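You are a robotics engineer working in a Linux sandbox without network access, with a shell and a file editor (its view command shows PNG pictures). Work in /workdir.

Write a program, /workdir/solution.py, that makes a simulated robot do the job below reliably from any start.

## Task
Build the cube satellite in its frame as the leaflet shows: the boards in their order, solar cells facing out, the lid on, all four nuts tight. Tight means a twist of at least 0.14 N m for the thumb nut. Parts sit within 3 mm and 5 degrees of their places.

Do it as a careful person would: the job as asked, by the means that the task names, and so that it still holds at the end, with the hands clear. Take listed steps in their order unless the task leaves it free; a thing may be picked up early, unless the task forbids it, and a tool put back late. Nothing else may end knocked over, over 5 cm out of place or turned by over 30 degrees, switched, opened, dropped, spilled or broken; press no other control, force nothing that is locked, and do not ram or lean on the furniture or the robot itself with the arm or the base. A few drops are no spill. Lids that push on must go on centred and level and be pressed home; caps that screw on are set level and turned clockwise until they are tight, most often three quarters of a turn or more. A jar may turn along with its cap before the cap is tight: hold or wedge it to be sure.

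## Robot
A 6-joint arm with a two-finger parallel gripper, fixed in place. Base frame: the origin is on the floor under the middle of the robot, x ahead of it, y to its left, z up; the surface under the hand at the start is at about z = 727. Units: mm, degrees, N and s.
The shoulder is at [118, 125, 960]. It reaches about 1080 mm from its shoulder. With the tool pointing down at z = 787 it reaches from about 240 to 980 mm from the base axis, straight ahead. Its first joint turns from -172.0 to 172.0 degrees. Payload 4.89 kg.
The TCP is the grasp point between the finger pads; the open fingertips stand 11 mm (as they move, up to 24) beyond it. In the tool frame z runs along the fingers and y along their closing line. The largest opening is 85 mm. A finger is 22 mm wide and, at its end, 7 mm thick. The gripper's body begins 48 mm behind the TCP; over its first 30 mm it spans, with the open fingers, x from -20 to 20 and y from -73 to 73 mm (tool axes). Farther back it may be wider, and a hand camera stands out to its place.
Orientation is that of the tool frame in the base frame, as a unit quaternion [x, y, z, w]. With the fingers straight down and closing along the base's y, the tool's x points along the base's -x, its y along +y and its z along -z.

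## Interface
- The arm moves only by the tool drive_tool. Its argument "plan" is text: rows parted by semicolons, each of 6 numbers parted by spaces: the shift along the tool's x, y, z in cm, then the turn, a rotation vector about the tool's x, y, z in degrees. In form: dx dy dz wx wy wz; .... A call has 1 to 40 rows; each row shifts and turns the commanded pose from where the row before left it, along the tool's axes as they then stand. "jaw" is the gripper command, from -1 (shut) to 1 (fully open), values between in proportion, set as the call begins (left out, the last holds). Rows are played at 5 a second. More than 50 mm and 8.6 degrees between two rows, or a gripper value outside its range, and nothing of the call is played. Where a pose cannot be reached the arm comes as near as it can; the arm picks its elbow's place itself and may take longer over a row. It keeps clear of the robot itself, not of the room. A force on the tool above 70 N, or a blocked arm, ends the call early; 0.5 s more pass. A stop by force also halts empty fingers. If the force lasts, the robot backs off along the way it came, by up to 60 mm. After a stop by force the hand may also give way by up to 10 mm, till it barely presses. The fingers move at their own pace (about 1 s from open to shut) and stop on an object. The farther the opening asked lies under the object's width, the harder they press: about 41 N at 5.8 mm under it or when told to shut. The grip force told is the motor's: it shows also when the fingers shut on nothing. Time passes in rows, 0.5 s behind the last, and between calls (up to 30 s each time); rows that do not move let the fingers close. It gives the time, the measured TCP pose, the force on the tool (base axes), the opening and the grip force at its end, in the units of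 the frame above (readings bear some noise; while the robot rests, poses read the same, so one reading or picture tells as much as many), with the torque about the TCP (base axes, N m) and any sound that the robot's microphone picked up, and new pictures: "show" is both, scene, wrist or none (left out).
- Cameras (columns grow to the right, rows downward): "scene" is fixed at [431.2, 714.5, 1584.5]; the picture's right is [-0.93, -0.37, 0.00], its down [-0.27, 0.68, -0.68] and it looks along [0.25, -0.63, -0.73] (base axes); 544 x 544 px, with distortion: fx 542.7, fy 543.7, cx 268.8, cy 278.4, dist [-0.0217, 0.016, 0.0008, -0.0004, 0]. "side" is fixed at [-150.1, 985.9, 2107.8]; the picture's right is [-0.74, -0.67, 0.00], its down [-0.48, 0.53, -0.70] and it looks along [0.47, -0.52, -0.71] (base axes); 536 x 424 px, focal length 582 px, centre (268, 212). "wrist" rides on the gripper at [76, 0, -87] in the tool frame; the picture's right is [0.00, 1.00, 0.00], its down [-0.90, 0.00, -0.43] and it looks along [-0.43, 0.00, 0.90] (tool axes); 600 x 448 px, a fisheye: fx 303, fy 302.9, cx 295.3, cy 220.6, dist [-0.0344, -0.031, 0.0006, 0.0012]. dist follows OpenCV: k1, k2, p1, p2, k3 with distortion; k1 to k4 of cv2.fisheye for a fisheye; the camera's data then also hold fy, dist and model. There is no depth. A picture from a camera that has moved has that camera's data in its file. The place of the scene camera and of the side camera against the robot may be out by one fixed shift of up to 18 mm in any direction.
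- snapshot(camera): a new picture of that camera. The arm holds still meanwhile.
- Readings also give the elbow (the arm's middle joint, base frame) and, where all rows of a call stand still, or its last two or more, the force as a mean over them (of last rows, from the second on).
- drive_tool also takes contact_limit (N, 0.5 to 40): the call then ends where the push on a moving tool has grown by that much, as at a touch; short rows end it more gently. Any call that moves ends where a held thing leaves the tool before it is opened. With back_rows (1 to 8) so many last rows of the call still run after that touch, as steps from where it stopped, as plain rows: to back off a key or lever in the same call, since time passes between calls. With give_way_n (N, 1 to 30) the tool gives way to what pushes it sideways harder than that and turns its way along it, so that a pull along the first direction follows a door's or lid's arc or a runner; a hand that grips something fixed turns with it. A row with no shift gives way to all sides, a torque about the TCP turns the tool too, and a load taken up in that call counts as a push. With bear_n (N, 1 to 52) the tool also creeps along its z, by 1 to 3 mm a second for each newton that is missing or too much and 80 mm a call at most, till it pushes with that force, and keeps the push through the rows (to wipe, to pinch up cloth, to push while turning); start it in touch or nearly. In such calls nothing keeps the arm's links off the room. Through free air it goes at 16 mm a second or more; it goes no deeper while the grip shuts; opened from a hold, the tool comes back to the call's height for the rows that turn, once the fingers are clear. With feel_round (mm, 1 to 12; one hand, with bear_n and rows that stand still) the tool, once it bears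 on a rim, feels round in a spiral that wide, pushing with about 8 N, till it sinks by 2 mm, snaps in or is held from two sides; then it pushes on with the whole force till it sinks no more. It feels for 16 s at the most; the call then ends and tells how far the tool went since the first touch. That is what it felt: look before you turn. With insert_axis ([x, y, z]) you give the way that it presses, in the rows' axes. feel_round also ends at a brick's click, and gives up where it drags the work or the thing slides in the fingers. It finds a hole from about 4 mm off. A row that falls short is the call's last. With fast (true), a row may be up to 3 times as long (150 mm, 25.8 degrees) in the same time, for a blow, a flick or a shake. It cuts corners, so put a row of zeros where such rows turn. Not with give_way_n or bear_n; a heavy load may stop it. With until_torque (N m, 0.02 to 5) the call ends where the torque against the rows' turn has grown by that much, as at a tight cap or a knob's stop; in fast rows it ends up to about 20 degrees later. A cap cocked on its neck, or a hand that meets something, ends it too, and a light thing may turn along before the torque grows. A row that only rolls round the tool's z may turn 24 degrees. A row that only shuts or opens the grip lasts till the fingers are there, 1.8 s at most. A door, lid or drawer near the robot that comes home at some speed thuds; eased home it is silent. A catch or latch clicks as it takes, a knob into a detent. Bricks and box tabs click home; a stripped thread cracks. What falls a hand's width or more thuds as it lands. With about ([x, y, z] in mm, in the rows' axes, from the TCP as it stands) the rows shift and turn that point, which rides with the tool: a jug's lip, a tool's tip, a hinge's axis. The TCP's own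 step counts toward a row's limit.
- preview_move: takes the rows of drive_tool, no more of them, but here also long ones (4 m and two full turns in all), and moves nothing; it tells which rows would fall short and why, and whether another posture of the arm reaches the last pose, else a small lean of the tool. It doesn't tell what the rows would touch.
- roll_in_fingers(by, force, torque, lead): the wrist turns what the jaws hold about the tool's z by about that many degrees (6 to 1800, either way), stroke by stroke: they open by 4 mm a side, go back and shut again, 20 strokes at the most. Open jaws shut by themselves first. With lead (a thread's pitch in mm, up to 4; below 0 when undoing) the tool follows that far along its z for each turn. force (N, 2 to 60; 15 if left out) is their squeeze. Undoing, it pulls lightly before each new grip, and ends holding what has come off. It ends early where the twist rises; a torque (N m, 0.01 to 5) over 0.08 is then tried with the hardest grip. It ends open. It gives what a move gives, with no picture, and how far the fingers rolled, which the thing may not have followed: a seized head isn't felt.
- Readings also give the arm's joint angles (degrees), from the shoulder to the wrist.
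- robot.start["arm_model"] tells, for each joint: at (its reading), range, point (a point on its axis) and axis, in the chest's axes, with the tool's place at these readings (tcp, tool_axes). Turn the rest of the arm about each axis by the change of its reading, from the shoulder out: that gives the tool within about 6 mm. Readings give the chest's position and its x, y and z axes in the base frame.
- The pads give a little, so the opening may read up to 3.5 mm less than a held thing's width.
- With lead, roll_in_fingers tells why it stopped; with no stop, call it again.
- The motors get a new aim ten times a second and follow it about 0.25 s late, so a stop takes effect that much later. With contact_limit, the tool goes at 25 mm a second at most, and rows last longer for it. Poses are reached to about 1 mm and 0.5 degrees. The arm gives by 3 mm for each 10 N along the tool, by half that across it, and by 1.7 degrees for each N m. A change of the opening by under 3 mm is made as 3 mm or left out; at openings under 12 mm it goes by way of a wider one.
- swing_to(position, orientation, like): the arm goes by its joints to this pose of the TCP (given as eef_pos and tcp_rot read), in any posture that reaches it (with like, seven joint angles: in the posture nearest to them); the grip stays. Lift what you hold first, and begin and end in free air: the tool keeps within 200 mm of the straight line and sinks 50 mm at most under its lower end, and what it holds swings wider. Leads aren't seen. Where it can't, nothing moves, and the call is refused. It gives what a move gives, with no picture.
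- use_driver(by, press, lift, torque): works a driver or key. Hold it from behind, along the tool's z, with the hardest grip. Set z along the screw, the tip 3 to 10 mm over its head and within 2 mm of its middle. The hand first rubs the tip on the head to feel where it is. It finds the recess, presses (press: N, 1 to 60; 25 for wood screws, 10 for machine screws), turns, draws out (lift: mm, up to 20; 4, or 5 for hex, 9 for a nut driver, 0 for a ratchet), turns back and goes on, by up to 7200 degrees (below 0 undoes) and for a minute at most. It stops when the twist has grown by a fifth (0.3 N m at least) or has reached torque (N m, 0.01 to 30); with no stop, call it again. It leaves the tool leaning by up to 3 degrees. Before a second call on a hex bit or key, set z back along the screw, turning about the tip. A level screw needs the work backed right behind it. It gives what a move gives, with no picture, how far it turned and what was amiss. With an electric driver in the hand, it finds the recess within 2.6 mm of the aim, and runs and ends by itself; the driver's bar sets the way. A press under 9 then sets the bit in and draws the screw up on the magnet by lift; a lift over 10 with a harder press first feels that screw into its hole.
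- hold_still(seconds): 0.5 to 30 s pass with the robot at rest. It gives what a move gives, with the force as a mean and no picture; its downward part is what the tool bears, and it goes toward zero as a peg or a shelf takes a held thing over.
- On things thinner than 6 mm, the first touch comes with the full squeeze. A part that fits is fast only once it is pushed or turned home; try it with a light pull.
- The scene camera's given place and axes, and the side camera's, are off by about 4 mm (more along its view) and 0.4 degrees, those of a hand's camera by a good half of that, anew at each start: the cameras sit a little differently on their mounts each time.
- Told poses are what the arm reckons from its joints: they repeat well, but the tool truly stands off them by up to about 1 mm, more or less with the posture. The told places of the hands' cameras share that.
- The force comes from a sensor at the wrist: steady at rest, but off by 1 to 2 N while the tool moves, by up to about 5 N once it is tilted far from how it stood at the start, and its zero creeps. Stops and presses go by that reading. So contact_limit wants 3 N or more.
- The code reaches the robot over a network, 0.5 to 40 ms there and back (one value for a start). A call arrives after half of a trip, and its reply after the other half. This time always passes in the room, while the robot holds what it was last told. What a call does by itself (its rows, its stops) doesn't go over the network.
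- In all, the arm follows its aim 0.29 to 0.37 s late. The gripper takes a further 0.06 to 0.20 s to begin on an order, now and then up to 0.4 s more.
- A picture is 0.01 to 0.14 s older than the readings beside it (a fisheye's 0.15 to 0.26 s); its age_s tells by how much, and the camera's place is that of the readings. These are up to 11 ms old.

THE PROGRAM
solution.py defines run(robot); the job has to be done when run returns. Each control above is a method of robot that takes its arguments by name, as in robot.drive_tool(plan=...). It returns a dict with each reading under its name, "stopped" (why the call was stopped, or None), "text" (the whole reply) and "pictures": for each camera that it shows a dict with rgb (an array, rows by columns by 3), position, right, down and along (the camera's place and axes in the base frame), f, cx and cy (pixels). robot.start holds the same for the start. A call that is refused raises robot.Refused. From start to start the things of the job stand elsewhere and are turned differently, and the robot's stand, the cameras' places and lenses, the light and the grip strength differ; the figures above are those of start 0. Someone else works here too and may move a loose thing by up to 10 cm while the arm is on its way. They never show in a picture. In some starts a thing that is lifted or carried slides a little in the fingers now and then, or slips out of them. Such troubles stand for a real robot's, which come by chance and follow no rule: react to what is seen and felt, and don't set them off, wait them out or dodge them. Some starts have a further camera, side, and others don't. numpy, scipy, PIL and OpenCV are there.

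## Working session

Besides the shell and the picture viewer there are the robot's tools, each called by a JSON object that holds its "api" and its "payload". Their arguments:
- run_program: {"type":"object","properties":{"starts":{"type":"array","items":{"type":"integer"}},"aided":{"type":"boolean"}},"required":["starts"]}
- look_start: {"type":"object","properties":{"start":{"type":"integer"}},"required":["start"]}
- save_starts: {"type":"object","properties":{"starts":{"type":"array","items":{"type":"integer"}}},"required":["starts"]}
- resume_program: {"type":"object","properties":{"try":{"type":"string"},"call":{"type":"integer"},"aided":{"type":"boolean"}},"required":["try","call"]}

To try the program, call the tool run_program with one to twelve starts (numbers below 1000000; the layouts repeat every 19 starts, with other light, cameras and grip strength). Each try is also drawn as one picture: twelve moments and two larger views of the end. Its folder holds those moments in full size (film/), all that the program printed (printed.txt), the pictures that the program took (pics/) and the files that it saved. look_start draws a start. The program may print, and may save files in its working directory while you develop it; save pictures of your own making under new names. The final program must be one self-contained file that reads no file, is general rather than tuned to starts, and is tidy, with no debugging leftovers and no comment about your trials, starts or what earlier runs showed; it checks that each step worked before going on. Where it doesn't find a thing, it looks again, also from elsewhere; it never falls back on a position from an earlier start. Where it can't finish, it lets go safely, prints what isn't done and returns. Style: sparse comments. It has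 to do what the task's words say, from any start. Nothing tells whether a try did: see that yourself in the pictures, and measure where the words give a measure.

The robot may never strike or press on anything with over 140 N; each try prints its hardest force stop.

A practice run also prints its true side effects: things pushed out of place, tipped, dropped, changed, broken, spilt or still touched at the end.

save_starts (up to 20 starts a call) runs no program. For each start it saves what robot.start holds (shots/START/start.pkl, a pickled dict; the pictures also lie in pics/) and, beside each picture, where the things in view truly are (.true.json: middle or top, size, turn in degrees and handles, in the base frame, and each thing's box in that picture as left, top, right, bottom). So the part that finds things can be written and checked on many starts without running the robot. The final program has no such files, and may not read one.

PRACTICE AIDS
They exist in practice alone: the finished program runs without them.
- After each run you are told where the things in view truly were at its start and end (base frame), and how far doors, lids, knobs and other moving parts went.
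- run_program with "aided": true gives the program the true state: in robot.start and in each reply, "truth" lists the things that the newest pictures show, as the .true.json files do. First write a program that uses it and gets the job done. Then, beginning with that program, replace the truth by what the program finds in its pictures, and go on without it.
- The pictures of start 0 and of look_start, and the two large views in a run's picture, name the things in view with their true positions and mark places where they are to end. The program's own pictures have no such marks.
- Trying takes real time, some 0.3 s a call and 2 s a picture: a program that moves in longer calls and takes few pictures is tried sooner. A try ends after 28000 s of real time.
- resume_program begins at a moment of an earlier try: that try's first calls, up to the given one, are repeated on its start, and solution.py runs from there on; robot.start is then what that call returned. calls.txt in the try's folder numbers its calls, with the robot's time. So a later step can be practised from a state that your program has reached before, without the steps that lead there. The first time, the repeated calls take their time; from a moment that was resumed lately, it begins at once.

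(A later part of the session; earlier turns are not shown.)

{"api": "run_program", "payload": {"starts": [1,3,6,7,12,14], "aided": true}}

```text
start 1: the program ran to its end; ended at 1882 s after 1007 calls; force stops 0; side effects: none; picture: runs/036_start1/film.png
truly, at the start (base frame, mm): battery board middle [851.0, 287.0, 749.0], turned -40.0 degrees; computer board middle [828.0, 100.0, 747.0], turned 102.0 degrees; radio board middle [649.0, -80.0, 746.0], turned 1.0 degrees; solar panel middle [785.0, -305.0, 776.0], turned -180.0 degrees; solar panel middle [785.0, -351.0, 776.0], turned -180.0 degrees; solar panel middle [785.0, -399.0, 776.0], turned 180.0 degrees; solar panel middle [785.0, -445.0, 776.0], turned -180.0 degrees; antenna lid middle [815.0, -195.0, 735.0], turned -119.0 degrees; thumb nut middle [640.0, 132.0, 738.0], turned -72.0 degrees; thumb nut middle [914.0, 127.0, 738.0], turned 22.0 degrees; thumb nut middle [671.0, 195.0, 738.0], turned -134.0 degrees; thumb nut middle [733.0, -72.0, 738.0], turned 47.0 degrees
truly, at the end (base frame, mm): battery board middle [865.0, -29.0, 765.0], turned -90.0 degrees; computer board middle [866.0, -30.0, 787.0], turned -90.0 degrees; radio board middle [865.0, -31.0, 810.0], turned -90.0 degrees; solar panel middle [912.0, -30.0, 787.0], turned 90.0 degrees; solar panel middle [865.0, 17.0, 787.0], turned -180.0 degrees; solar panel middle [865.0, -77.0, 787.0], turned 0.0 degrees; solar panel middle [818.0, -30.0, 787.0], turned -90.0 degrees; antenna lid middle [865.0, -29.0, 841.0], turned -90.0 degrees; thumb nut middle [895.0, -60.0, 848.0], turned -97.0 degrees; thumb nut middle [835.0, -6.0, 848.0], turned 144.0 degrees; thumb nut middle [895.0, 0.0, 848.0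], turned -153.0 degrees; thumb nut middle [835.0, -54.0, 848.0], turned 52.0 degrees; leaflet middle [1076.0, 5.0, 860.0], turned -84.0 degrees
Trouble: a part slipped out of the fingers.
Trouble: a part slipped out of the fingers.
FELL lid [([-37.0, -107.0, 17.0], 8)]
Trouble: dropped on purpose.
Trouble: a part slipped out of the fingers.
FELL thumb nut [([-136.0, 175.0, 11.0], 0)]
Trouble: dropped on purpose.
FELL thumb nut [([-119.0, -40.0, 11.0], 0)]
Trouble: dropped on purpose.
FELL thumb nut [([-208.0, 148.0, 11.0], 0)]
Trouble: dropped on purpose.
FELL thumb nut [([-15.0, 96.0, 10.0], 90)]
Trouble: dropped on purpose.
All done.

start 3: the program ran to its end; ended at 1714 s after 931 calls; force stops 0; side effects: none; picture: runs/036_start3/film.png
truly, at the start (base frame, mm): battery board middle [973.0, 321.0, 749.0], turned -38.0 degrees; computer board middle [843.0, 372.0, 747.0], turned 96.0 degrees; radio board middle [615.0, 247.0, 746.0], turned 130.0 degrees; solar panel middle [785.0, -205.0, 776.0], turned -180.0 degrees; solar panel middle [785.0, -251.0, 776.0], turned -180.0 degrees; solar panel middle [785.0, -299.0, 776.0], turned 180.0 degrees; solar panel middle [785.0, -345.0, 776.0], turned -180.0 degrees; antenna lid middle [664.0, -57.0, 735.0], turned -7.0 degrees; thumb nut middle [713.0, 293.0, 738.0], turned 143.0 degrees; thumb nut middle [894.0, 210.0, 738.0], turned -119.0 degrees; thumb nut middle [706.0, 164.0, 738.0], turned 147.0 degrees; thumb nut middle [787.0, 190.0, 738.0], turned 145.0 degrees
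truly, at the end (base frame, mm): battery board middle [865.0, 71.0, 765.0], turned -90.0 degrees; computer board middle [865.0, 70.0, 787.0], turned -90.0 degrees; radio board middle [865.0, 70.0, 810.0], turned -90.0 degrees; solar panel middle [912.0, 70.0, 787.0], turned 90.0 degrees; solar panel middle [865.0, 117.0, 787.0], turned 180.0 degrees; solar panel middle [865.0, 24.0, 787.0], turned 0.0 degrees; solar panel middle [818.0, 70.0, 787.0], turned -90.0 degrees; antenna lid middle [866.0, 70.0, 841.0], turned -90.0 degrees; thumb nut middle [895.0, 100.0, 848.0], turned 112.0 degrees; thumb nut middle [835.0, 94.0, 848.0], turned 173.0 degrees; thumb nut middle [835.0, 46.0, 848.0], turned 46.0 degrees; thumb nut middle [895.0, 40.0, 848.0], turned -154.0 degrees; leaflet middle [1075.0, -43.0, 860.0], turned -93.0 degrees
FELL lid [([-177.0, -124.0, 9.0], 180)]
Trouble: dropped on purpose.
FELL thumb nut [([-147.0, 219.0, 12.0], 0)]
Trouble: dropped on purpose.
FELL thumb nut [([-140.0, 77.0, 12.0], 0)]
Trouble: dropped on purpose.
Trouble: a part slipped out of the fingers.
FELL thumb nut [([-123.0, 250.0, 11.0], 90)]
Trouble: dropped on purpose.
FELL thumb nut [([21.0, 124.0, 12.0], 0)]
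Trouble: dropped on purpose.
All done.

start 6: the program ran to its end; ended at 1510 s after 815 calls; force stops 0; side effects: none; picture: runs/036_start6/film.png
truly, at the start (base frame, mm): battery board middle [680.0, -124.0, 749.0], turned -100.0 degrees; computer board middle [921.0, 87.0, 747.0], turned 110.0 degrees; radio board middle [731.0, 139.0, 746.0], turned -101.0 degrees; solar panel middle [835.0, -355.0, 776.0], turned -180.0 degrees; solar panel middle [835.0, -401.0, 776.0], turned -180.0 degrees; solar panel middle [835.0, -449.0, 776.0], turned 180.0 degrees; solar panel middle [835.0, -495.0, 776.0], turned -180.0 degrees; antenna lid middle [849.0, -243.0, 735.0], turned 87.0 degrees; thumb nut middle [836.0, 92.0, 738.0], turned -21.0 degrees; thumb nut middle [785.0, -128.0, 738.0], turned -163.0 degrees; thumb nut middle [785.0, 24.0, 738.0], turned -92.0 degrees; thumb nut middle [900.0, 213.0, 738.0], turned -6.0 degrees
truly, at the end (base frame, mm): battery board middle [915.0, -80.0, 765.0], turned -90.0 degrees; computer board middle [915.0, -80.0, 787.0], turned -90.0 degrees; radio board middle [915.0, -80.0, 810.0], turned -90.0 degrees; solar panel middle [961.0, -80.0, 787.0], turned 90.0 degrees; solar panel middle [915.0, -34.0, 787.0], turned -180.0 degrees; solar panel middle [915.0, -126.0, 787.0], turned 0.0 degrees; solar panel middle [868.0, -81.0, 787.0], turned -90.0 degrees; antenna lid middle [914.0, -79.0, 841.0], turned -90.0 degrees; thumb nut middle [945.0, -110.0, 848.0], turned -64.0 degrees; thumb nut middle [885.0, -104.0, 848.0], turned -154.0 degrees; thumb nut middle [945.0, -50.0, 848.0], turned -86.0 degrees; thumb nut middle [885.0, -56.0, 848.0], turned -20.0 degrees; leaflet middle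 [1111.0, -156.0, 860.0], turned -91.0 degrees
FELL lid [([-61.0, -148.0, 9.0], 0)]
Trouble: dropped on purpose.
FELL thumb nut [([-102.0, 109.0, 11.0], 90)]
Trouble: dropped on purpose.
FELL thumb nut [([-119.0, -45.0, 12.0], 0)]
Trouble: dropped on purpose.
FELL thumb nut [([6.0, 110.0, 11.0], 90)]
Trouble: dropped on purpose.
FELL thumb nut [([-25.0, 200.0, 11.0], 90)]
Trouble: dropped on purpose.
All done.

start 7: the program ran to its end; ended at 1320 s after 714 calls; force stops 0; side effects: none; picture: runs/036_start7/film.png
truly, at the start (base frame, mm): battery board middle [895.0, 144.0, 749.0], turned 7.0 degrees; computer board middle [695.0, 219.0, 747.0], turned 82.0 degrees; radio board middle [613.0, -144.0, 746.0], turned 103.0 degrees; solar panel middle [785.0, -355.0, 776.0], turned -180.0 degrees; solar panel middle [785.0, -401.0, 776.0], turned -180.0 degrees; solar panel middle [785.0, -449.0, 776.0], turned 180.0 degrees; solar panel middle [785.0, -495.0, 776.0], turned -180.0 degrees; antenna lid middle [693.0, 37.0, 735.0], turned -41.0 degrees; thumb nut middle [933.0, 67.0, 738.0], turned -42.0 degrees; thumb nut middle [729.0, -256.0, 738.0], turned -93.0 degrees; thumb nut middle [733.0, -186.0, 738.0], turned -21.0 degrees; thumb nut middle [821.0, -238.0, 738.0], turned 122.0 degrees
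truly, at the end (base frame, mm): battery board middle [865.0, -80.0, 765.0], turned -90.0 degrees; computer board middle [865.0, -80.0, 787.0], turned -90.0 degrees; radio board middle [866.0, -80.0, 810.0], turned -90.0 degrees; solar panel middle [911.0, -80.0, 787.0], turned 90.0 degrees; solar panel middle [866.0, -34.0, 787.0], turned 180.0 degrees; solar panel middle [865.0, -126.0, 787.0], turned 0.0 degrees; solar panel middle [819.0, -80.0, 787.0], turned -90.0 degrees; antenna lid middle [866.0, -80.0, 841.0], turned -90.0 degrees; thumb nut middle [835.0, -56.0, 848.0], turned -2.0 degrees; thumb nut middle [895.0, -110.0, 848.0], turned -85.0 degrees; thumb nut middle [895.0, -50.0, 848.0], turned -34.0 degrees; thumb nut middle [835.0, -104.0, 848.0], turned 134.0 degrees; leaflet middle [1092.0, -192.0, 860.0], turned -97.0 degrees
FELL lid [([-116.0, 12.0, 14.0], 7)]
Trouble: dropped on purpose.
FELL thumb nut [([-93.0, -72.0, 11.0], 0)]
Trouble: dropped on purpose.
FELL thumb nut [([-43.0, -150.0, 11.0], 0)]
Trouble: dropped on purpose.
FELL thumb nut [([-136.0, -174.0, 11.0], 0)]
Trouble: dropped on purpose.
FELL thumb nut [([33.0, 102.0, 11.0], 0)]
Trouble: dropped on purpose.
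All done.

start 12: the program ran to its end; ended at 2036 s after 1059 calls; force stops 0; side effects: none; picture: runs/036_start12/film.png
truly, at the start (base frame, mm): battery board middle [534.0, 206.0, 749.0], turned -135.0 degrees; computer board middle [636.0, 405.0, 747.0], turned -95.0 degrees; radio board middle [772.0, 128.0, 746.0], turned -169.0 degrees; solar panel middle [685.0, -305.0, 776.0], turned -180.0 degrees; solar panel middle [685.0, -351.0, 776.0], turned -180.0 degrees; solar panel middle [685.0, -399.0, 776.0], turned 180.0 degrees; solar panel middle [685.0, -445.0, 776.0], turned -180.0 degrees; antenna lid middle [579.0, -179.0, 735.0], turned 102.0 degrees; thumb nut middle [688.0, 205.0, 738.0], turned 90.0 degrees; thumb nut middle [657.0, 153.0, 738.0], turned 149.0 degrees; thumb nut middle [603.0, -42.0, 738.0], turned -25.0 degrees; thumb nut middle [852.0, -185.0, 738.0], turned 165.0 degrees
truly, at the end (base frame, mm): battery board middle [765.0, -29.0, 765.0], turned -90.0 degrees; computer board middle [765.0, -29.0, 787.0], turned -90.0 degrees; radio board middle [765.0, -30.0, 810.0], turned -90.0 degrees; solar panel middle [811.0, -30.0, 787.0], turned 90.0 degrees; solar panel middle [765.0, 17.0, 787.0], turned 180.0 degrees; solar panel middle [765.0, -76.0, 787.0], turned 0.0 degrees; solar panel middle [718.0, -30.0, 787.0], turned -90.0 degrees; antenna lid middle [766.0, -30.0, 841.0], turned -90.0 degrees; thumb nut middle [735.0, -54.0, 848.0], turned 101.0 degrees; thumb nut middle [735.0, -6.0, 848.0], turned -7.0 degrees; thumb nut middle [795.0, 0.0, 848.0], turned -30.0 degrees; thumb nut middle [795.0, -60.0, 848.0], turned 165.0 degrees; leaflet middle [984.0, 98.0, 860.0], turned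 -81.0 degrees
FELL lid [([-182.0, -146.0, 9.0], 0)]
Trouble: dropped on purpose.
FELL thumb nut [([-151.0, 4.0, 11.0], 90)]
Trouble: dropped on purpose.
FELL thumb nut [([-85.0, 251.0, 11.0], 90), ([-136.0, 430.0, 11.0], 90)]
Trouble: dropped on purpose.
FELL thumb nut [([-136.0, 430.0, 11.0], 90), ([81.0, -139.0, 12.0], 0)]
Trouble: dropped on purpose.
FELL thumb nut [([-306.0, 209.0, 11.0], 90)]
Trouble: dropped on purpose.
All done.

start 14: the program ran to its end; ended at 1623 s after 875 calls; force stops 0; side effects: none; picture: runs/036_start14/film.png
truly, at the start (base frame, mm): battery board middle [840.0, 159.0, 749.0], turned 103.0 degrees; computer board middle [703.0, 280.0, 747.0], turned -8.0 degrees; radio board middle [684.0, 63.0, 746.0], turned -14.0 degrees; solar panel middle [785.0, -305.0, 776.0], turned -180.0 degrees; solar panel middle [785.0, -351.0, 776.0], turned -180.0 degrees; solar panel middle [785.0, -399.0, 776.0], turned 180.0 degrees; solar panel middle [785.0, -445.0, 776.0], turned -180.0 degrees; antenna lid middle [834.0, -193.0, 735.0], turned 72.0 degrees; thumb nut middle [726.0, -189.0, 738.0], turned -12.0 degrees; thumb nut middle [623.0, -51.0, 738.0], turned 1.0 degrees; thumb nut middle [949.0, -378.0, 738.0], turned -47.0 degrees; thumb nut middle [670.0, -240.0, 738.0], turned 126.0 degrees
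truly, at the end (base frame, mm): battery board middle [866.0, -30.0, 765.0], turned -90.0 degrees; computer board middle [865.0, -30.0, 787.0], turned -90.0 degrees; radio board middle [865.0, -30.0, 810.0], turned -90.0 degrees; solar panel middle [912.0, -30.0, 787.0], turned 90.0 degrees; solar panel middle [866.0, 16.0, 787.0], turned 180.0 degrees; solar panel middle [819.0, -30.0, 787.0], turned -90.0 degrees; antenna lid middle [865.0, -31.0, 841.0], turned -90.0 degrees; thumb nut middle [895.0, 0.0, 848.0], turned 52.0 degrees; thumb nut middle [835.0, -54.0, 848.0], turned -11.0 degrees; thumb nut middle [835.0, -6.0, 848.0], turned -19.0 degrees; thumb nut middle [895.0, -60.0, 848.0], turned -171.0 degrees; leaflet middle [1069.0, 40.0, 860.0], turned -85.0 degrees
FELL lid [([-101.0, -218.0, 33.0], 3)]
Trouble: dropped on purpose.
FELL thumb nut [([-79.0, -93.0, 11.0], 0)]
Trouble: dropped on purpose.
FELL thumb nut [([-198.0, -21.0, 11.0], 0)]
Trouble: dropped on purpose.
FELL thumb nut [([132.0, -237.0, 11.0], 0)]
Trouble: dropped on purpose.
Trouble: the thumb nut is no longer where it was.
FELL thumb nut [([24.0, -338.0, 11.0], 180)]
Trouble: dropped on purpose.
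All done.
```

```bash
cd /workdir; ls; ls dev src; wc -l src/*.py; cat dev/build.sh; cat dev/mode.py
```

```text
__pycache__
dev
ds
pics
runs
shots
solution.py
src
start0
v
dev:
ba0.py
base.py
build.sh
cal.pkl
cal0.npy
cases.py
collect.py
dbg.py
drops.py
e1.py
e14.py
e15.py
e2.py
e3.py
e4.py
e5.py
e6.py
e7.py
e8.py
e9.py
ed.py
ev.py
geo.py
lay.py
lg.sh
load.py
mode.py
mont.py
p1.py
p2.py
show.py
slips.py
src_old1
src_old2
src_old3
state20.pkl
stats.py
t1.py
t10.py
t11.py
t12.py
t13.py
t14.py
t15.py
t2.py
t3.py
t4.py
t5.py
t6.py
t7.py
t8.py
t9.py
v1.py
v2.py
v3.py
w1.py
w2.py
x1.py
x2.py
x3.py

src:
a_head.py
b_arm.py
c_view.py
d_fit.py
e_frame.py
f_parts.py
g_bench.py
h_job.py
  135 src/a_head.py
  208 src/b_arm.py
   85 src/c_view.py
  187 src/d_fit.py
   55 src/e_frame.py
  383 src/f_parts.py
  301 src/g_bench.py
  412 src/h_job.py
 1766 total
#!/bin/bash
# build.sh [extra files...]  : debug build; build.sh final : clean build
cd /workdir
if [ "$1" = final ]; then cat src/*.py > solution.py; else cat src/*.py dev/dbg.py "$@" > solution.py; fi
python3 -m py_compile solution.py && wc -l solution.py
SEED, ROWS = 2, (2, 13)
MODE = lambda rng: [7, 8, 9, 10, 11]
```

```bash
cd /workdir; cat src/a_head.py src/b_arm.py src/c_view.py
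```

```text
"""Builds the cube satellite: three boards, four solar panels, the lid and four thumb nuts."""
import contextlib
import copy
import functools
import itertools
import re

import cv2
import numpy as np
from scipy import ndimage
from scipy.optimize import least_squares
from scipy.spatial.transform import Rotation

DOWN = np.diag([-1.0, 1.0, -1.0])
UP = np.array([0.0, 0.0, 1.0])
STILL = np.zeros(6)
TABLE = 727.0
APPROACH = 45.0
OVERHANG = 28.0
HOUSING = 42 * np.array([(np.cos(a), np.sin(a)) for a in np.radians(range(0, 360, 45))])


class Trouble(Exception):
    """A step that didn't work and may be tried again."""


class Slipped(Trouble):
    """A part left the fingers."""


class Failure(Exception):
    """A step that can't be put right."""


def norm(v):
    return np.linalg.norm(v, axis=-1)


def wrap(angle):
    return (angle + 180) % 360 - 180


def turn(vector):
    return Rotation.from_rotvec(vector, degrees=True).as_matrix()


def vector_of(R):
    return Rotation.from_matrix(R).as_rotvec(degrees=True)


def heading(v):
    return np.degrees(np.arctan2(v[1], v[0]))


class Pose:
    def __init__(self, p=(0, 0, 0), R=np.eye(3)):
        self.p, self.R = np.array(p, float), R

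    def __matmul__(self, other):
        return Pose(self(other.p), self.R @ other.R)

    def __call__(self, points):
        return np.asarray(points, float) @ self.R.T + self.p

    def inverse(self):
        return Pose(-self.R.T @ self.p, self.R.T)

    def shifted(self, v):
        return Pose(self.p + v, self.R)

    def raised(self, height):
        return self.shifted(UP * height)

    def at_height(self, z):
        return self.raised(z - self.p[2])

    def nudged(self, d):
        """Shifted by d[:3] and turned by d[3:], in its own axes."""
        return self @ Pose(d[:3], turn(d[3:]))

    def tipped(self, vector):
        return Pose(self.p, turn(vector) @ self.R)

    @property
    def yaw(self):
        return heading(self.R[:, 0])

    @property
    def tilt(self):
        return np.degrees(np.arccos(np.clip(self.R[2, 2], -1, 1)))


def level(p, yaw=0.0):
    return Pose(p, turn(UP * yaw))


def hand_at(p, yaw=0.0):
    """Fingers down; the camera is on the side opposite to the heading yaw."""
    return Pose(p, turn(UP * yaw) @ DOWN)


def leaning(p, angles):
    """A hand's pose from its lean about x and y and its heading."""
    return hand_at(p, angles[2]).tipped([angles[0], angles[1], 0])


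def lean_of(up):
    """The level rotation vector that takes the vertical to this direction."""
    axis = np.cross(UP, up)
    return axis / (norm(axis) + 1e-12) * np.degrees(np.arctan2(norm(axis), up[2]))


class Box:
    """A solid that stands on a pose."""

    def __init__(self, pose, half_x, half_y, height):
        self.pose, self.half = pose @ Pose(UP * height / 2), np.array([half_x, half_y, height / 2])

    def points(self):
        return self.pose(np.array(list(itertools.product(np.linspace(-1, 1, 5), repeat=3))) * self.half)

    def distances(self, points):
        beyond = np.abs(self.pose.inverse()(points)) - self.half
        return norm(np.maximum(beyond, 0)) + np.minimum(beyond.max(-1), 0)

    def crossing(self, points, way, margin=0.0):
        """How far along a way each point enters and leaves the box."""
        start, way = self.pose.inverse()(points), way @ self.pose.R + 1e-9
        a, b = ((side * (self.half + margin) - start) / way for side in (-1, 1))
        return np.minimum(a, b).max(-1), np.maximum(a, b).min(-1)

    def lift(self, points, margin):
        """How far the points have to rise to pass over the box."""
        enter, leave = self.crossing(points, UP, margin)
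        return leave[enter < leave].max(initial=-np.inf)


def tip_length(width):
    """How far the fingertips stand beyond the TCP at an opening."""
    return np.sqrt(57.5 ** 2 - (width / 2 - 5.5) ** 2) - 33


@functools.lru_cache(None)
def hand_pieces(width):
    """The hand as convex pieces in the tool frame, each filled with points."""
    h, t = width / 2, tip_length(width)
    finger = [((-11, 11, h, h + 7, t), (-11, 11, h, h + 7, t - 8)),
              ((-11, 11, h, h + 13, t - 8), (-11, 11, h, h + 13, t - 38)),
              ((-14, 14, h, h + 31, t - 40), (-8, 8, 40, 70, -68 - 0.3 * width)),
              ((-20, 20, h, h + 15, t - 38), (-20, 20, 5, 25, -78))]
    mirrored = [[(x0, x1, -y1, -y0, z) for x0, x1, y0, y1, z in piece] for piece in finger]
    body = [((-20, 20, -25, 25, -48), (-20, 20, -42, 42, -103)),
            ((-38, 38, -38, 38, -103), (-40, 40, -40, 40, -200)),
            ((-54, -34, -18, 18, -81), (-54, -34, -18, 18, -120)),
            ((62, 88, -14, 14, -85), (38, 100, -14, 14, -120))]
    return [np.array([(x, y, z) for x0, x1, y0, y1, z in np.linspace(*piece, 7)
                      for x in np.linspace(x0, x1, 4) for y in np.linspace(y0, y1, 4)])
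            for piece in finger + mirrored + body]


def plan_of(rows):
    return '; '.join(' '.join(f'{v:.4f}' for v in row / [10, 10, 10, 1, 1, 1]) for row in rows)


class Arm:
    """Moves the tool to poses in the base frame and keeps the latest readings."""

    def __init__(self, robot):
        self.robot = robot
        model = robot.start['arm_model']
        point = np.array(model['point']) + robot.start['chest position']
        tcp = np.array(model['tcp']) + robot.start['chest position']
        side, wrist = np.array(model['axis'][1]), np.array(model['axis'][5])
        self.base = point[0]
        self.offset = (point[5] - point[0]) @ side
        self.links = sum(norm(np.cross(point[b] - point[a], side)) for a, b in ((1, 3), (3, 4)))
        self.knuckle = abs((point[6] - point[5]) @ wrist)
        self.length = norm(np.cross(tcp - point[5], wrist))
        self.roll_limit = model['range'][6][1] - 4
        self.holding = False
        self.read(robot.start)
        self.resync()
        picture = robot.start['pictures']['wrist']
        self.seat = self.told_seat = self.pose.inverse() @ Pose(picture['position'], axes_of(picture))

    def read(self, reply):
        self.reply = reply
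        self.pose = Pose(reply['eef_pos'], Rotation.from_quat(reply['tcp_rot']).as_matrix())
        self.force = np.array(reply.get('mean force', reply['wrist_force']), float)
        self.width = reply['grip_width']
        self.stopped = reply['stopped']

    def resync(self):
        self.aim = self.pose.shifted(-self.force * [0.15, 0.15, 0.3])
        self.samples = 0

    def joints(self, pose):
        """The first joint's angle, the common axis of the next three, and the wrist's two centres."""
        wrist = pose.p - self.length * pose.R[:, 2]
        first = heading(wrist - self.base) - np.degrees(np.arcsin(min(1, self.offset / norm((wrist - self.base)[:2]))))
        side = turn(UP * first)[:, 1]
        out = np.cross(pose.R[:, 2], side)
        return first, side, wrist, wrist - self.knuckle * out / norm(out)

    def posture(self, pose):
        """First joint, last joint and the spare length of the arm at a pose."""
        first, side, _, knuckle = self.joints(pose)
        spare = self.links - norm(knuckle - self.offset * side - self.base)
        return first, np.degrees(np.arctan2(side @ pose.R[:, 0], side @ pose.R[:, 1])), spare

    def reaches(self, pose, spare=8.0, ease=0.0):
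        """Whether the arm gets to a pose with its wrist some degrees off its limits."""
        first, roll, left = self.posture(pose)
        outward, sideways, up = pose.R[:, 2] @ turn(UP * first)
        return (spare <= left < self.links - 190 and abs(roll) <= self.roll_limit - ease and abs(sideways) < np.cos(np.radians(17 + ease))
                and -105 < np.degrees(np.arctan2(outward, -up)) < 65)

    def wrist(self, pose):
        """Points of the wrist's housings and of the forearm."""
        _, side, wrist, knuckle = self.joints(pose)
        end, out = knuckle - self.offset * side, (wrist - knuckle) / self.knuckle
        span = self.base - end
        forearm = turn(side * np.degrees(np.arccos(min(1, norm(span) / self.links)))) @ span / norm(span)
        tubes = ((wrist, pose.R[:, 2], out, -66, 40), (knuckle, out, side, -66, 60),
                 (end, side, out, -66, 90), (end, forearm, side, 70, 250))
        return np.concatenate([start + along * axis + HOUSING @ [across, np.cross(axis, across)]
                               for start, axis, across, *ends in tubes for along in np.linspace(*ends, 6)])

    def body(self, pose, *widths, every=1):
        """Points of the hand at some openings, and of the wrist."""
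        hand = np.concatenate([piece[::every] for width in widths for piece in hand_pieces(round(width))])
        return np.r_[pose(hand), self.wrist(pose)]

    def within_reach(self, pose, spare=8.0, pivot=0.0):
        """The pose, leant outward as far as the arm's length requires, about a point along the fingers."""
        for _ in range(12):
            first, _, left = self.posture(pose)
            if left > spare - 0.1:
                break
            lean = turn(UP * first)[:, 1] * np.degrees((left - spare) / (self.length + pivot))
            pose = (pose @ Pose(UP * pivot)).tipped(lean) @ Pose(-UP * pivot)
        return pose

    def angles(self, pose):
        lean = lean_of(-pose.R[:, 2])
        first, roll, _ = self.posture(pose)
        yaw = heading((turn(-lean) @ pose.R @ DOWN)[:, 0])
        return np.r_[lean[:2], first - roll + wrap(yaw - first + roll)]

    def between(self, start, goal, shares):
        """Poses on the way to a goal."""
        a, b = self.angles(start), self.angles(goal)
        spare = min(8.0, self.posture(start)[2], self.posture(goal)[2])
        return [self.within_reach(leaning(start.p + t * (goal.p - start.p), a + t * (b - a)), spare) for t in shares]

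    def path(self, start, goal, step, swing, least=1):
        n = int(np.ceil(max(least, norm(goal.p - start.p) / step, norm(self.angles(goal) - self.angles(start)) / swing)))
        poses = [start] + self.between(start, goal, np.arange(1, n) / n)
        steps = [p.inverse() @ q for p, q in zip(poses, poses[1:] + [goal])]
        rows = np.array([np.r_[s.p, vector_of(s.R)] for s in steps])
        if norm(rows[:, 3:]).max() > 1.06 * swing and n < 150:
            return self.path(start, goal, step, swing, n + 1 + n // 5)
        return list(rows)

    def confirms(self, hand):
        """Whether the robot itself expects to get to a pose along the fingers, coming from above."""
        before = self.within_reach(hand @ Pose(-UP * APPROACH), 4)
        poses = [self.aim, self.within_reach(before.raised(120), 4), before, hand]
        rows = [row for start, goal in zip(poses, poses[1:]) for row in self.path(start, goal, 100, 20)]
        try:
            short = re.search(r'fall short: [^(]*?(\d+) \(', self.robot.preview_move(plan=plan_of(rows))['text'])
        except self.robot.Refused:
            return False
        return not short or int(short[1]) < len(rows) - 1

    def drive(self, rows, width=None, **options):
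        if width is not None:
            options['jaw'] = float(np.clip(width / 42.5 - 1, -1, 1))
        try:
            self.read(self.robot.drive_tool(plan=plan_of(rows), **options))
        except self.robot.Refused as refusal:
            raise Trouble(f'a move was refused ({refusal})') from None
        for row in rows:
            self.aim = self.aim.nudged(row)
        error = self.aim.inverse() @ self.pose
        loaded = norm(self.force) > 3.5
        if self.stopped or 'bear_n' in options or (norm(error.p) > 3 and not loaded):
            self.resync()
        elif not loaded:
            # The aim can't be read back, so it is averaged from the readings.
            self.samples += 1
            self.aim = self.aim.nudged(np.r_[error.p, vector_of(error.R)] * max(1 / self.samples, 0.25))
        if self.holding and (self.width < 1.2 or 'left the tool' in (self.stopped or '')):
            self.holding = False
            raise Slipped('a part slipped out of the fingers')
        return not self.stopped

    def go(self, goal, step=40.0, swing=8.0, rest=0, **options):
        rows = self.path(self.aim, goal, step, swing) + [STILL] * rest
        while len(rows) > 40:
            early = {k: v for k, v in options.items() if k != 'show'}
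            if not self.drive(rows[:36], **early):
                return False
            rows = rows[36:]
        return self.drive(rows, **options)

    def move(self, goal, **options):
        """Goes to a pose through free air; where something is in the way it goes back."""
        start = self.aim
        if not self.go(goal, **options):
            self.go(start, step=20)
            raise Trouble('the arm was stopped on its way')

    def rise(self, height, **options):
        if self.aim.p[2] < height - 2:
            self.move(self.within_reach(self.aim.at_height(height), 4), **options)

    def lower(self, goal, limit=5.0):
        """Goes on slowly; tells whether it got there without a touch."""
        return self.go(goal, step=4, contact_limit=limit)

    def settle(self, goal):
        """Goes to a pose and corrects a sideways error larger than the arm's own steps."""
        self.move(goal, step=20, rest=1)
        for _ in range(2):
            error = (goal.p - self.pose.p) * [1, 1, 0]
            if norm(error) > 0.65:
                self.move(self.aim.shifted(0.6 * error))

    def roll(self, angle, step, pitch=0.0, **options):
        """Turns the hand clockwise about the fingers; tells whether nothing stopped it."""
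        n = int(np.ceil(abs(angle) / step + 1e-6))
        return self.drive([np.array([0, 0, pitch / 360, 0, 0, 1]) * angle / n] * n, **options)

    def grip(self, width):
        self.drive([STILL], width=width)
        return self.width

    def look(self):
        self.drive([STILL] * 2, show='wrist')
        picture = self.reply['pictures']['wrist']
        # The camera's axes are told more finely than the tool's.
        return View(picture, Pose(self.pose.p, axes_of(picture) @ self.told_seat.R.T), self.seat, self.width)


def lookup(image, uv):
    flat = uv.reshape(-1, 2).astype(np.float32)
    padded = np.pad(flat, ((0, -len(flat) % 1024), (0, 0))).reshape(-1, 1024, 2)
    values = cv2.remap(image, padded, None, cv2.INTER_LINEAR)
    return values.reshape(-1, *image.shape[2:])[:len(flat)].reshape(uv.shape[:-1] + image.shape[2:])


def grid(half, step):
    t = np.arange(-round(half / step), round(half / step) + 1) * step
    return np.stack(np.meshgrid(t, t, [0.0], indexing='ij'), -1)[:, :, 0]


def axes_of(picture):
    return np.array([picture[k] for k in ('right', 'down', 'along')], float).T


class View:
    """A picture of the hand camera, with the pose of the tool that took it."""

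    def __init__(self, picture, tool, seat, width):
        self.picture, self.tool, self.width = picture, tool, width
        self.camera = tool @ seat
        self.rgb = picture['rgb'].astype(np.float32)
        self.focal = np.array([picture['f'], picture.get('fy', picture['f'])])
        self.centre = np.array([picture['cx'], picture['cy']])
        self.dist = np.array(picture['dist'], float)
        self.clear = self.unhidden()
        self.depth = self.mat = None

    def unhidden(self):
        """1 where a pixel shows the room, 0 on the hand and outside the lens."""
        mask = np.zeros(self.rgb.shape[:2], np.uint8)
        cv2.circle(mask, tuple(self.centre.astype(int)), int(0.97 * self.focal[0]), 1, -1)
        for piece in hand_pieces(round(self.width))[:9]:
            cv2.fillConvexPoly(mask, cv2.convexHull(self.project(self.tool(piece)).astype(np.int32)), 0)
        return cv2.erode(mask, np.ones((7, 7)), borderValue=0).astype(np.float32)

    def bend(self, angle):
        return angle * np.polyval(np.r_[self.dist[::-1], 1], angle * angle)

    def project(self, points, camera=None):
        camera = camera or self.camera
        q = (np.asarray(points, float) - camera.p) @ camera.R
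        r = norm(q[..., :2]) + 1e-9
        bent = self.bend(np.minimum(np.arctan2(r, q[..., 2]), 1.4))
        return q[..., :2] * (bent / r)[..., None] * self.focal + self.centre

    def sample(self, points):
        return lookup(self.rgb, self.project(points))

    def sees(self, points):
        pixels = self.project(points)
        seen = lookup(self.clear, pixels) > 0.5
        return seen if self.depth is None else seen & (lookup(self.depth, pixels / 2) > norm(points - self.camera.p) - 2)

    def plan(self, pose, half, step):
        """The square round a pose, seen along its z; rows go along its x."""
        return self.sample(pose(grid(half, step)))

    def rays(self):
        """The direction in the room of every second pixel."""
        rows, columns = self.clear.shape
        uv = (np.dstack(np.meshgrid(np.arange(0, columns, 2), np.arange(0, rows, 2))) - self.centre) / self.focal
        bent, t = norm(uv) + 1e-9, np.linspace(0, 1.3, 200)
        t = np.interp(bent, self.bend(t), t)
        return np.dstack([uv * (np.sin(t) / bent)[..., None], np.cos(t)]) @ self.camera.R.T

    def behind(self, boxes):
        """Leaves out of all searches what lies in or behind these boxes."""
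        rays = self.rays()
        self.depth = np.full(rays.shape[:2], 2000, np.float32)
        for box in boxes:
            enter, leave = box.crossing(self.camera.p, rays)
            np.minimum(self.depth, enter, out=self.depth, where=(enter > 0) & (enter < leave))
        return self

    def without(self, boxes):
        """A copy that leaves out all that these boxes cover."""
        view = copy.copy(self)
        view.clear = self.clear.copy()
        for box in boxes:
            cv2.fillConvexPoly(view.clear, cv2.convexHull(self.project(box.points()).astype(np.int32)), 0)
        return view
```

```bash
cd /workdir; cat src/d_fit.py src/e_frame.py
```

```text
# A round spot's radius, that of its surround, and whether it is dark.
HOLE, SCREW, NUT_HOLE = (3.0, 4.8, True), (1.8, 3.2, True), (3.2, 6.5, True)


def ramp(x, low, high):
    return np.clip((x - low) / (high - low), 0, 1)


def tinted(view, tint):
    """How much of a colour each pixel has, set against the mat."""
    levels = np.log((cv2.GaussianBlur(view.rgb, (0, 0), 0.7) + 6) / (view.mat + 6)).astype(np.float32)
    return tint(*np.moveaxis(levels, -1, 0))


def rectangle(half_x, half_y, z=0.0, count=9):
    """Points of an outline and their outward normals."""
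    t = np.linspace(-0.88, 0.88, count)[:, None]
    normals = np.repeat([[1.0, 0, 0], [-1, 0, 0], [0, 1, 0], [0, -1, 0]], count, axis=0)
    points = (normals + np.tile(t, (4, 1)) * np.cross(UP, normals)) * [half_x, half_y, 0] + UP * z
    return points, normals


def joined(*outlines):
    return tuple(np.concatenate(part) for part in zip(*outlines))


def placed(outline, pose):
    return pose(outline[0]), outline[1] @ pose.R.T


def spread(pose, reach, step, yaws=(0,)):
    """Positions and rotations round a pose."""
    places = pose(grid(reach, step).reshape(-1, 3))
    turns = np.array([pose.R @ turn(UP * yaw) for yaw in yaws])
    return np.repeat(places, len(turns), axis=0), np.tile(turns, (len(places), 1, 1))


def best_outline(view, image, outline, poses, gaps, contrast):
    """The pose at which the image is most clearly higher inside the outline than outside."""
    points, normals = outline
    sides = np.concatenate([points + side * gap * normals for side in (-1, 1) for gap in gaps])
    pixels = view.project(np.einsum('nij,kj->nki', poses[1], sides) + poses[0][:, None])
    inner, outer = np.split(lookup(image, pixels), 2, axis=1)
    seen = np.minimum(*np.split(lookup(view.clear, pixels), 2, axis=1))
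    scores = (np.tanh((inner - outer) / contrast) * seen).sum(1) / np.maximum(seen.sum(1), 0.7 * seen.shape[1])
    i = scores.argmax()
    return scores[i], Pose(poses[0][i], poses[1][i])


def summits(values, size, count):
    """Cells of the highest local maxima of a map."""
    cells = np.argwhere((values == ndimage.maximum_filter(values, size)) & (values > 0))
    return [tuple(c) for c in sorted(cells, key=lambda c: -values[tuple(c)])[:count]]


def ring_mean(image, inner, outer, step):
    radius = norm(grid(outer, step))
    zone = ((radius >= inner) & (radius <= outer)).astype(np.float32)
    return cv2.filter2D(image.astype(np.float32), -1, zone / zone.sum())


def spot_map(view, pose, reach, radius, rim, dark, step=0.25):
    """How well each place round a pose matches a round spot: a dark one, or any that differs from its surround."""
    picture = view.plan(pose, reach + rim, step)
    picture = -picture.mean(-1) if dark else norm(picture - np.median(picture, axis=(0, 1)))
    distance = norm(grid(rim, step))
    pattern = cv2.GaussianBlur((distance < radius).astype(np.float32), (0, 0), 0.7 / step)
    scores = cv2.matchTemplate(picture, pattern, cv2.TM_CCOEFF_NORMED, mask=(distance < rim).astype(np.float32))
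    return np.nan_to_num(scores, posinf=0, neginf=0) * view.sees(pose.p)


def find_spot(view, pose, reach, shape):
    """The pixel of a round spot near a pose."""
    scores = spot_map(view, pose, reach, *shape)
    i, j = np.unravel_index(scores.argmax(), scores.shape)
    if scores[i, j] < 0.75 or not (0 < i < len(scores) - 1 and 0 < j < len(scores) - 1):
        return None
    fine = [0.5 * (a - c) / (a - 2 * b + c - 1e-9) for a, b, c in (scores[i - 1:i + 2, j], scores[i, j - 1:j + 2])]
    return view.project(pose(np.r_[(np.add([i, j], fine) - len(scores) // 2) * 0.25, 0]))


def match_holes(view, pose, holes, reach):
    """How many holes show when a pose is shifted to fit them best, and that shift."""
    maps = [spot_map(view, pose @ Pose(hole), reach, *HOLE, step=0.5) for hole in holes]
    scores = sum(ndimage.maximum_filter(ramp(m, 0.55, 0.85), 3) + 0.1 * m for m in maps)
    cell = np.unravel_index(scores.argmax(), scores.shape)
    return scores[cell], Pose(grid(reach, 0.5)[cell])


def find_edges(view, pose, outline, reach):
    """Outline points with the pixel and the direction of the sharpest change across each."""
    points, normals = outline
    t = np.linspace(-reach - 1, reach + 1, 41)
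    across = points[:, None] + t[:, None] * normals[:, None]
    along = np.cross(UP, normals)[:, None]
    colours = sum(view.sample(pose(across + a * along)) for a in (-1.5, -0.75, 0, 0.75, 1.5)) / 5
    change = norm(ndimage.gaussian_filter1d(colours, 0.5 / (t[1] - t[0]), axis=1, order=1)) / (t[1] - t[0])
    k = np.clip((change * (1 - 0.3 * np.abs(t / reach))).argmax(1), 1, len(t) - 2)
    a, b, c = (change[np.arange(len(k)), k + d] for d in (-1, 0, 1))
    shift = t[k] + (t[1] - t[0]) * np.clip(0.5 * (a - c) / (a - 2 * b + c - 1e-9), -1, 1)
    found = points + shift[:, None] * normals
    pixels = view.project(pose(found))
    direction = view.project(pose(found + along[:, 0])) - pixels
    direction = direction[:, ::-1] * [1, -1] / norm(direction)[:, None]
    good = (b > 4) & (np.abs(shift) < reach) & view.sees(pose(points))
    return points[good], pixels[good], direction[good]


def refine(views, pose, outline, holes, freedom, reaches, shape=HOLE):
    """Fits a pose to edges and holes. Gives it with the share of edges and the number of holes that agree."""
    def misses(x):
        moved = pose.nudged(x * freedom)
        return (np.concatenate([((view.project(moved(points)) - pixels) * across).sum(1) / 0.6
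                                for view, (points, pixels, across) in zip(views, edges)]),
                np.reshape([(view.project(moved(hole)) - pixel) / 0.25 for view, hole, pixel in spots if pixel is not None], (-1, 2)))

    x = np.zeros(6)
    for reach in reaches:
        start = pose.nudged(x * freedom)
        edges = [find_edges(view, start, outline, reach) for view in views]
        spots = [(view, hole, find_spot(view, start @ Pose(hole), reach, shape)) for view in views for hole in holes]
        x = least_squares(lambda x: np.concatenate([*misses(x), x], axis=None), x, loss='soft_l1' if reach > 2 else 'cauchy', f_scale=1.5).x
    of_edges, of_holes = misses(x)
    pose = pose.nudged(x * freedom)
    share = (np.abs(of_edges) < 2).sum() / max(1, sum(view.sees(pose(outline[0])).sum() for view in views))
    return pose, share, (norm(of_holes) < 5).sum()


def facing(views, pose):
    """The views that see the side of a plane to which its z points."""
    return [view for view in views if pose.inverse()(view.camera.p)[2] > 0.3 * norm(view.camera.p - pose.p)]


def sphere(count):
    """Rotations that spread the z axis evenly, from up to down."""
    k = np.arange(count) + 0.5
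    tilts, headings = np.degrees(np.arccos(1 - 2 * k / count)), k * np.pi * (3 - 5 ** 0.5)
    return turn(np.c_[np.cos(headings), np.sin(headings), 0 * k] * tilts[:, None])


def shell(inside, outside):
    """Points with the weights that tell a shape from what surrounds it."""
    return np.r_[inside, outside], np.r_[np.full(len(inside), 1 / len(inside)), np.full(len(outside), -0.7 / len(outside))]


class Cloud:
    """How surely each point of a block of the room shows a part's colour in all views that see it."""

    def __init__(self, views, kind, low, high, step):
        self.low, self.step = low, step
        self.points = np.stack(np.meshgrid(*(np.arange(a, b + step, step) for a, b in zip(low, high)), indexing='ij'), -1)
        seen = np.array([view.sees(self.points) for view in views])
        shares = np.array([lookup(tinted(view, kind.likeness), view.project(self.points)) for view in views])
        self.witnesses = seen.sum(0)
        self.values = (((shares * seen).sum(0) + 0.3) / (self.witnesses + 0.5)) ** 3

    def fill(self, boxes, margin, value):
        for box in boxes:
            corners = (box.points() - self.low + [[[-margin]], [[margin]]]).reshape(-1, 3) / self.step
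            near = tuple(slice(max(0, int(a)), max(0, int(b) + 2)) for a, b in zip(corners.min(0), corners.max(0)))
            self.values[near][box.distances(self.points[near]) < margin] = value

    def blurred(self, blur):
        return ndimage.gaussian_filter(self.values, blur / self.step)

    def match(self, kind, middle):
        """The pose of a part's core that encloses the cloud best, with its score."""
        def best(R, p):
            cells = (points @ np.swapaxes(R, -1, -2) + p[..., None, :] - self.low) / self.step
            scores = ndimage.map_coordinates(values, np.moveaxis(cells, -1, 0), order=1) @ weights + kind.flatness * R[..., 2, 2] ** 40
            order = np.argsort(-scores.max(1))[:keep]
            return (a[order, scores.argmax(1)[order]] for a in (R, p, scores))

        points, weights = kind.shell
        random = np.random.default_rng(0)
        places = middle + 0.24 * kind.half * np.array(list(itertools.product(range(-2, 3), repeat=3)))
        values, keep = self.blurred(0.12 * kind.half), 60
        R, p, scores = best(np.repeat(kind.rotations[:, None], len(places), axis=1), np.tile(places, (len(kind.rotations), 1, 1)))
        for blur, keep in zip((0.1, 0.08, 0.06, 0.04, 0.03, 0.02), (40, 24, 12, 6, 3, 1)):
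            values = self.blurred(blur * kind.half)
            for size in blur * 0.7 ** np.arange(4):
                jolts = random.normal(size=(len(p), 40, 6)) * size * (np.arange(40) > 0)[:, None]
                tips = turn(np.degrees(jolts[..., 3:]).reshape(-1, 3)).reshape(-1, 40, 3, 3)
                R, p, scores = best(tips @ R[:, None], p[:, None] + 0.7 * kind.half * jolts[..., :3])
        return scores[0], Pose(p[0], R[0])


# Frame axes: x from the FRONT side to the connector, z up from the table.
SCREWS = np.array([[x, y, 15.0] for x in (-71, 71) for y in (-71, 71)])
RODS = np.array([[30.0, 30, 0], [-30, -24, 0], [30, -30, 0], [-30, 24, 0]])
POST_TOP, ROD_TOP, THREAD_PITCH = 106, 123, 0.8


def table_below(view, z, step):
    return level(view.camera.p * [1, 1, 0] + UP * z)(grid(1.2 * (view.camera.p[2] - z), step))


def find_frame(view, table):
    """Rough pose of the frame: a pale floor on a dark plate that has writing on one side."""
    pale = np.log(view.rgb.min(-1) + 8)
    places = table_below(view, table + 12, 4)
    below = lookup(pale, view.project(places))
    floor, plate, mat = (ring_mean(below, a, b, 4) for a, b in ((0, 45), (62, 80), (110, 125)))
    likeness = np.minimum(floor - plate, 2 * (mat - plate)) * (ring_mean(view.sees(places), 0, 80, 4) > 0.9)
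    points, normals = rectangle(80, 80, 8, 6)
    outline = joined(rectangle(50.5, 50.5, 16, 12), (points, -normals))
    tries = [best_outline(view, pale, outline, spread(level([*places[cell][:2], table]), 30, 5, range(-45, 45, 5)), (3, 7), 0.15)
             for cell in summits(likeness, 15, 5)]
    score, pose = max(tries, key=lambda t: t[0], default=(0, None))
    if score < 0.45:
        return None
    pose = best_outline(view, pale, outline, spread(pose, 7, 1, range(-6, 7)), (1.5, 4), 0.3)[1]
    label = np.array([[x, y, 8.0] for x in range(-72, -58) for y in range(-22, 23)])
    sides = [pose.nudged([0, 0, 0, 0, 0, a]) for a in (0, 90, 180, 270)]
    return max(sides, key=lambda side: np.percentile(view.sample(side(label))[:, 0], 85))


def calibrate(views, frame, seat):
    """Fits the frame's pose and the camera's seat on the hand to the screws seen in all views."""
    def unpack(x):
        return frame.nudged([x[0], x[1], x[2], 0, 0, x[3]]), seat.nudged(x[4:])

    def errors(x):
        pose, mount = unpack(x)
        misses = [view.project(pose(screw), view.tool @ mount) - pixel for view, screw, pixel in seen]
        return np.r_[np.ravel(misses), x[4:] / [12, 12, 12, 1, 1, 1]]

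    x = np.zeros(10)
    for reach, scale in ((9, 2.0), (3, 0.5), (1.5, 0.4)):
        pose, mount = unpack(x)
        seen = []
        for view in views:
            view.camera = view.tool @ mount
            pixels = [find_spot(view, pose @ Pose(screw), reach, SCREW) for screw in SCREWS]
            seen += [(view, screw, pixel) for screw, pixel in zip(SCREWS, pixels) if pixel is not None]
        if len(seen) < 12:
            return None
        x = least_squares(errors, x, loss='cauchy', f_scale=scale).x
    misses = norm(errors(x)[:-6].reshape(-1, 2))
    return unpack(x) if (misses < 0.8).sum() >= 14 else None
```

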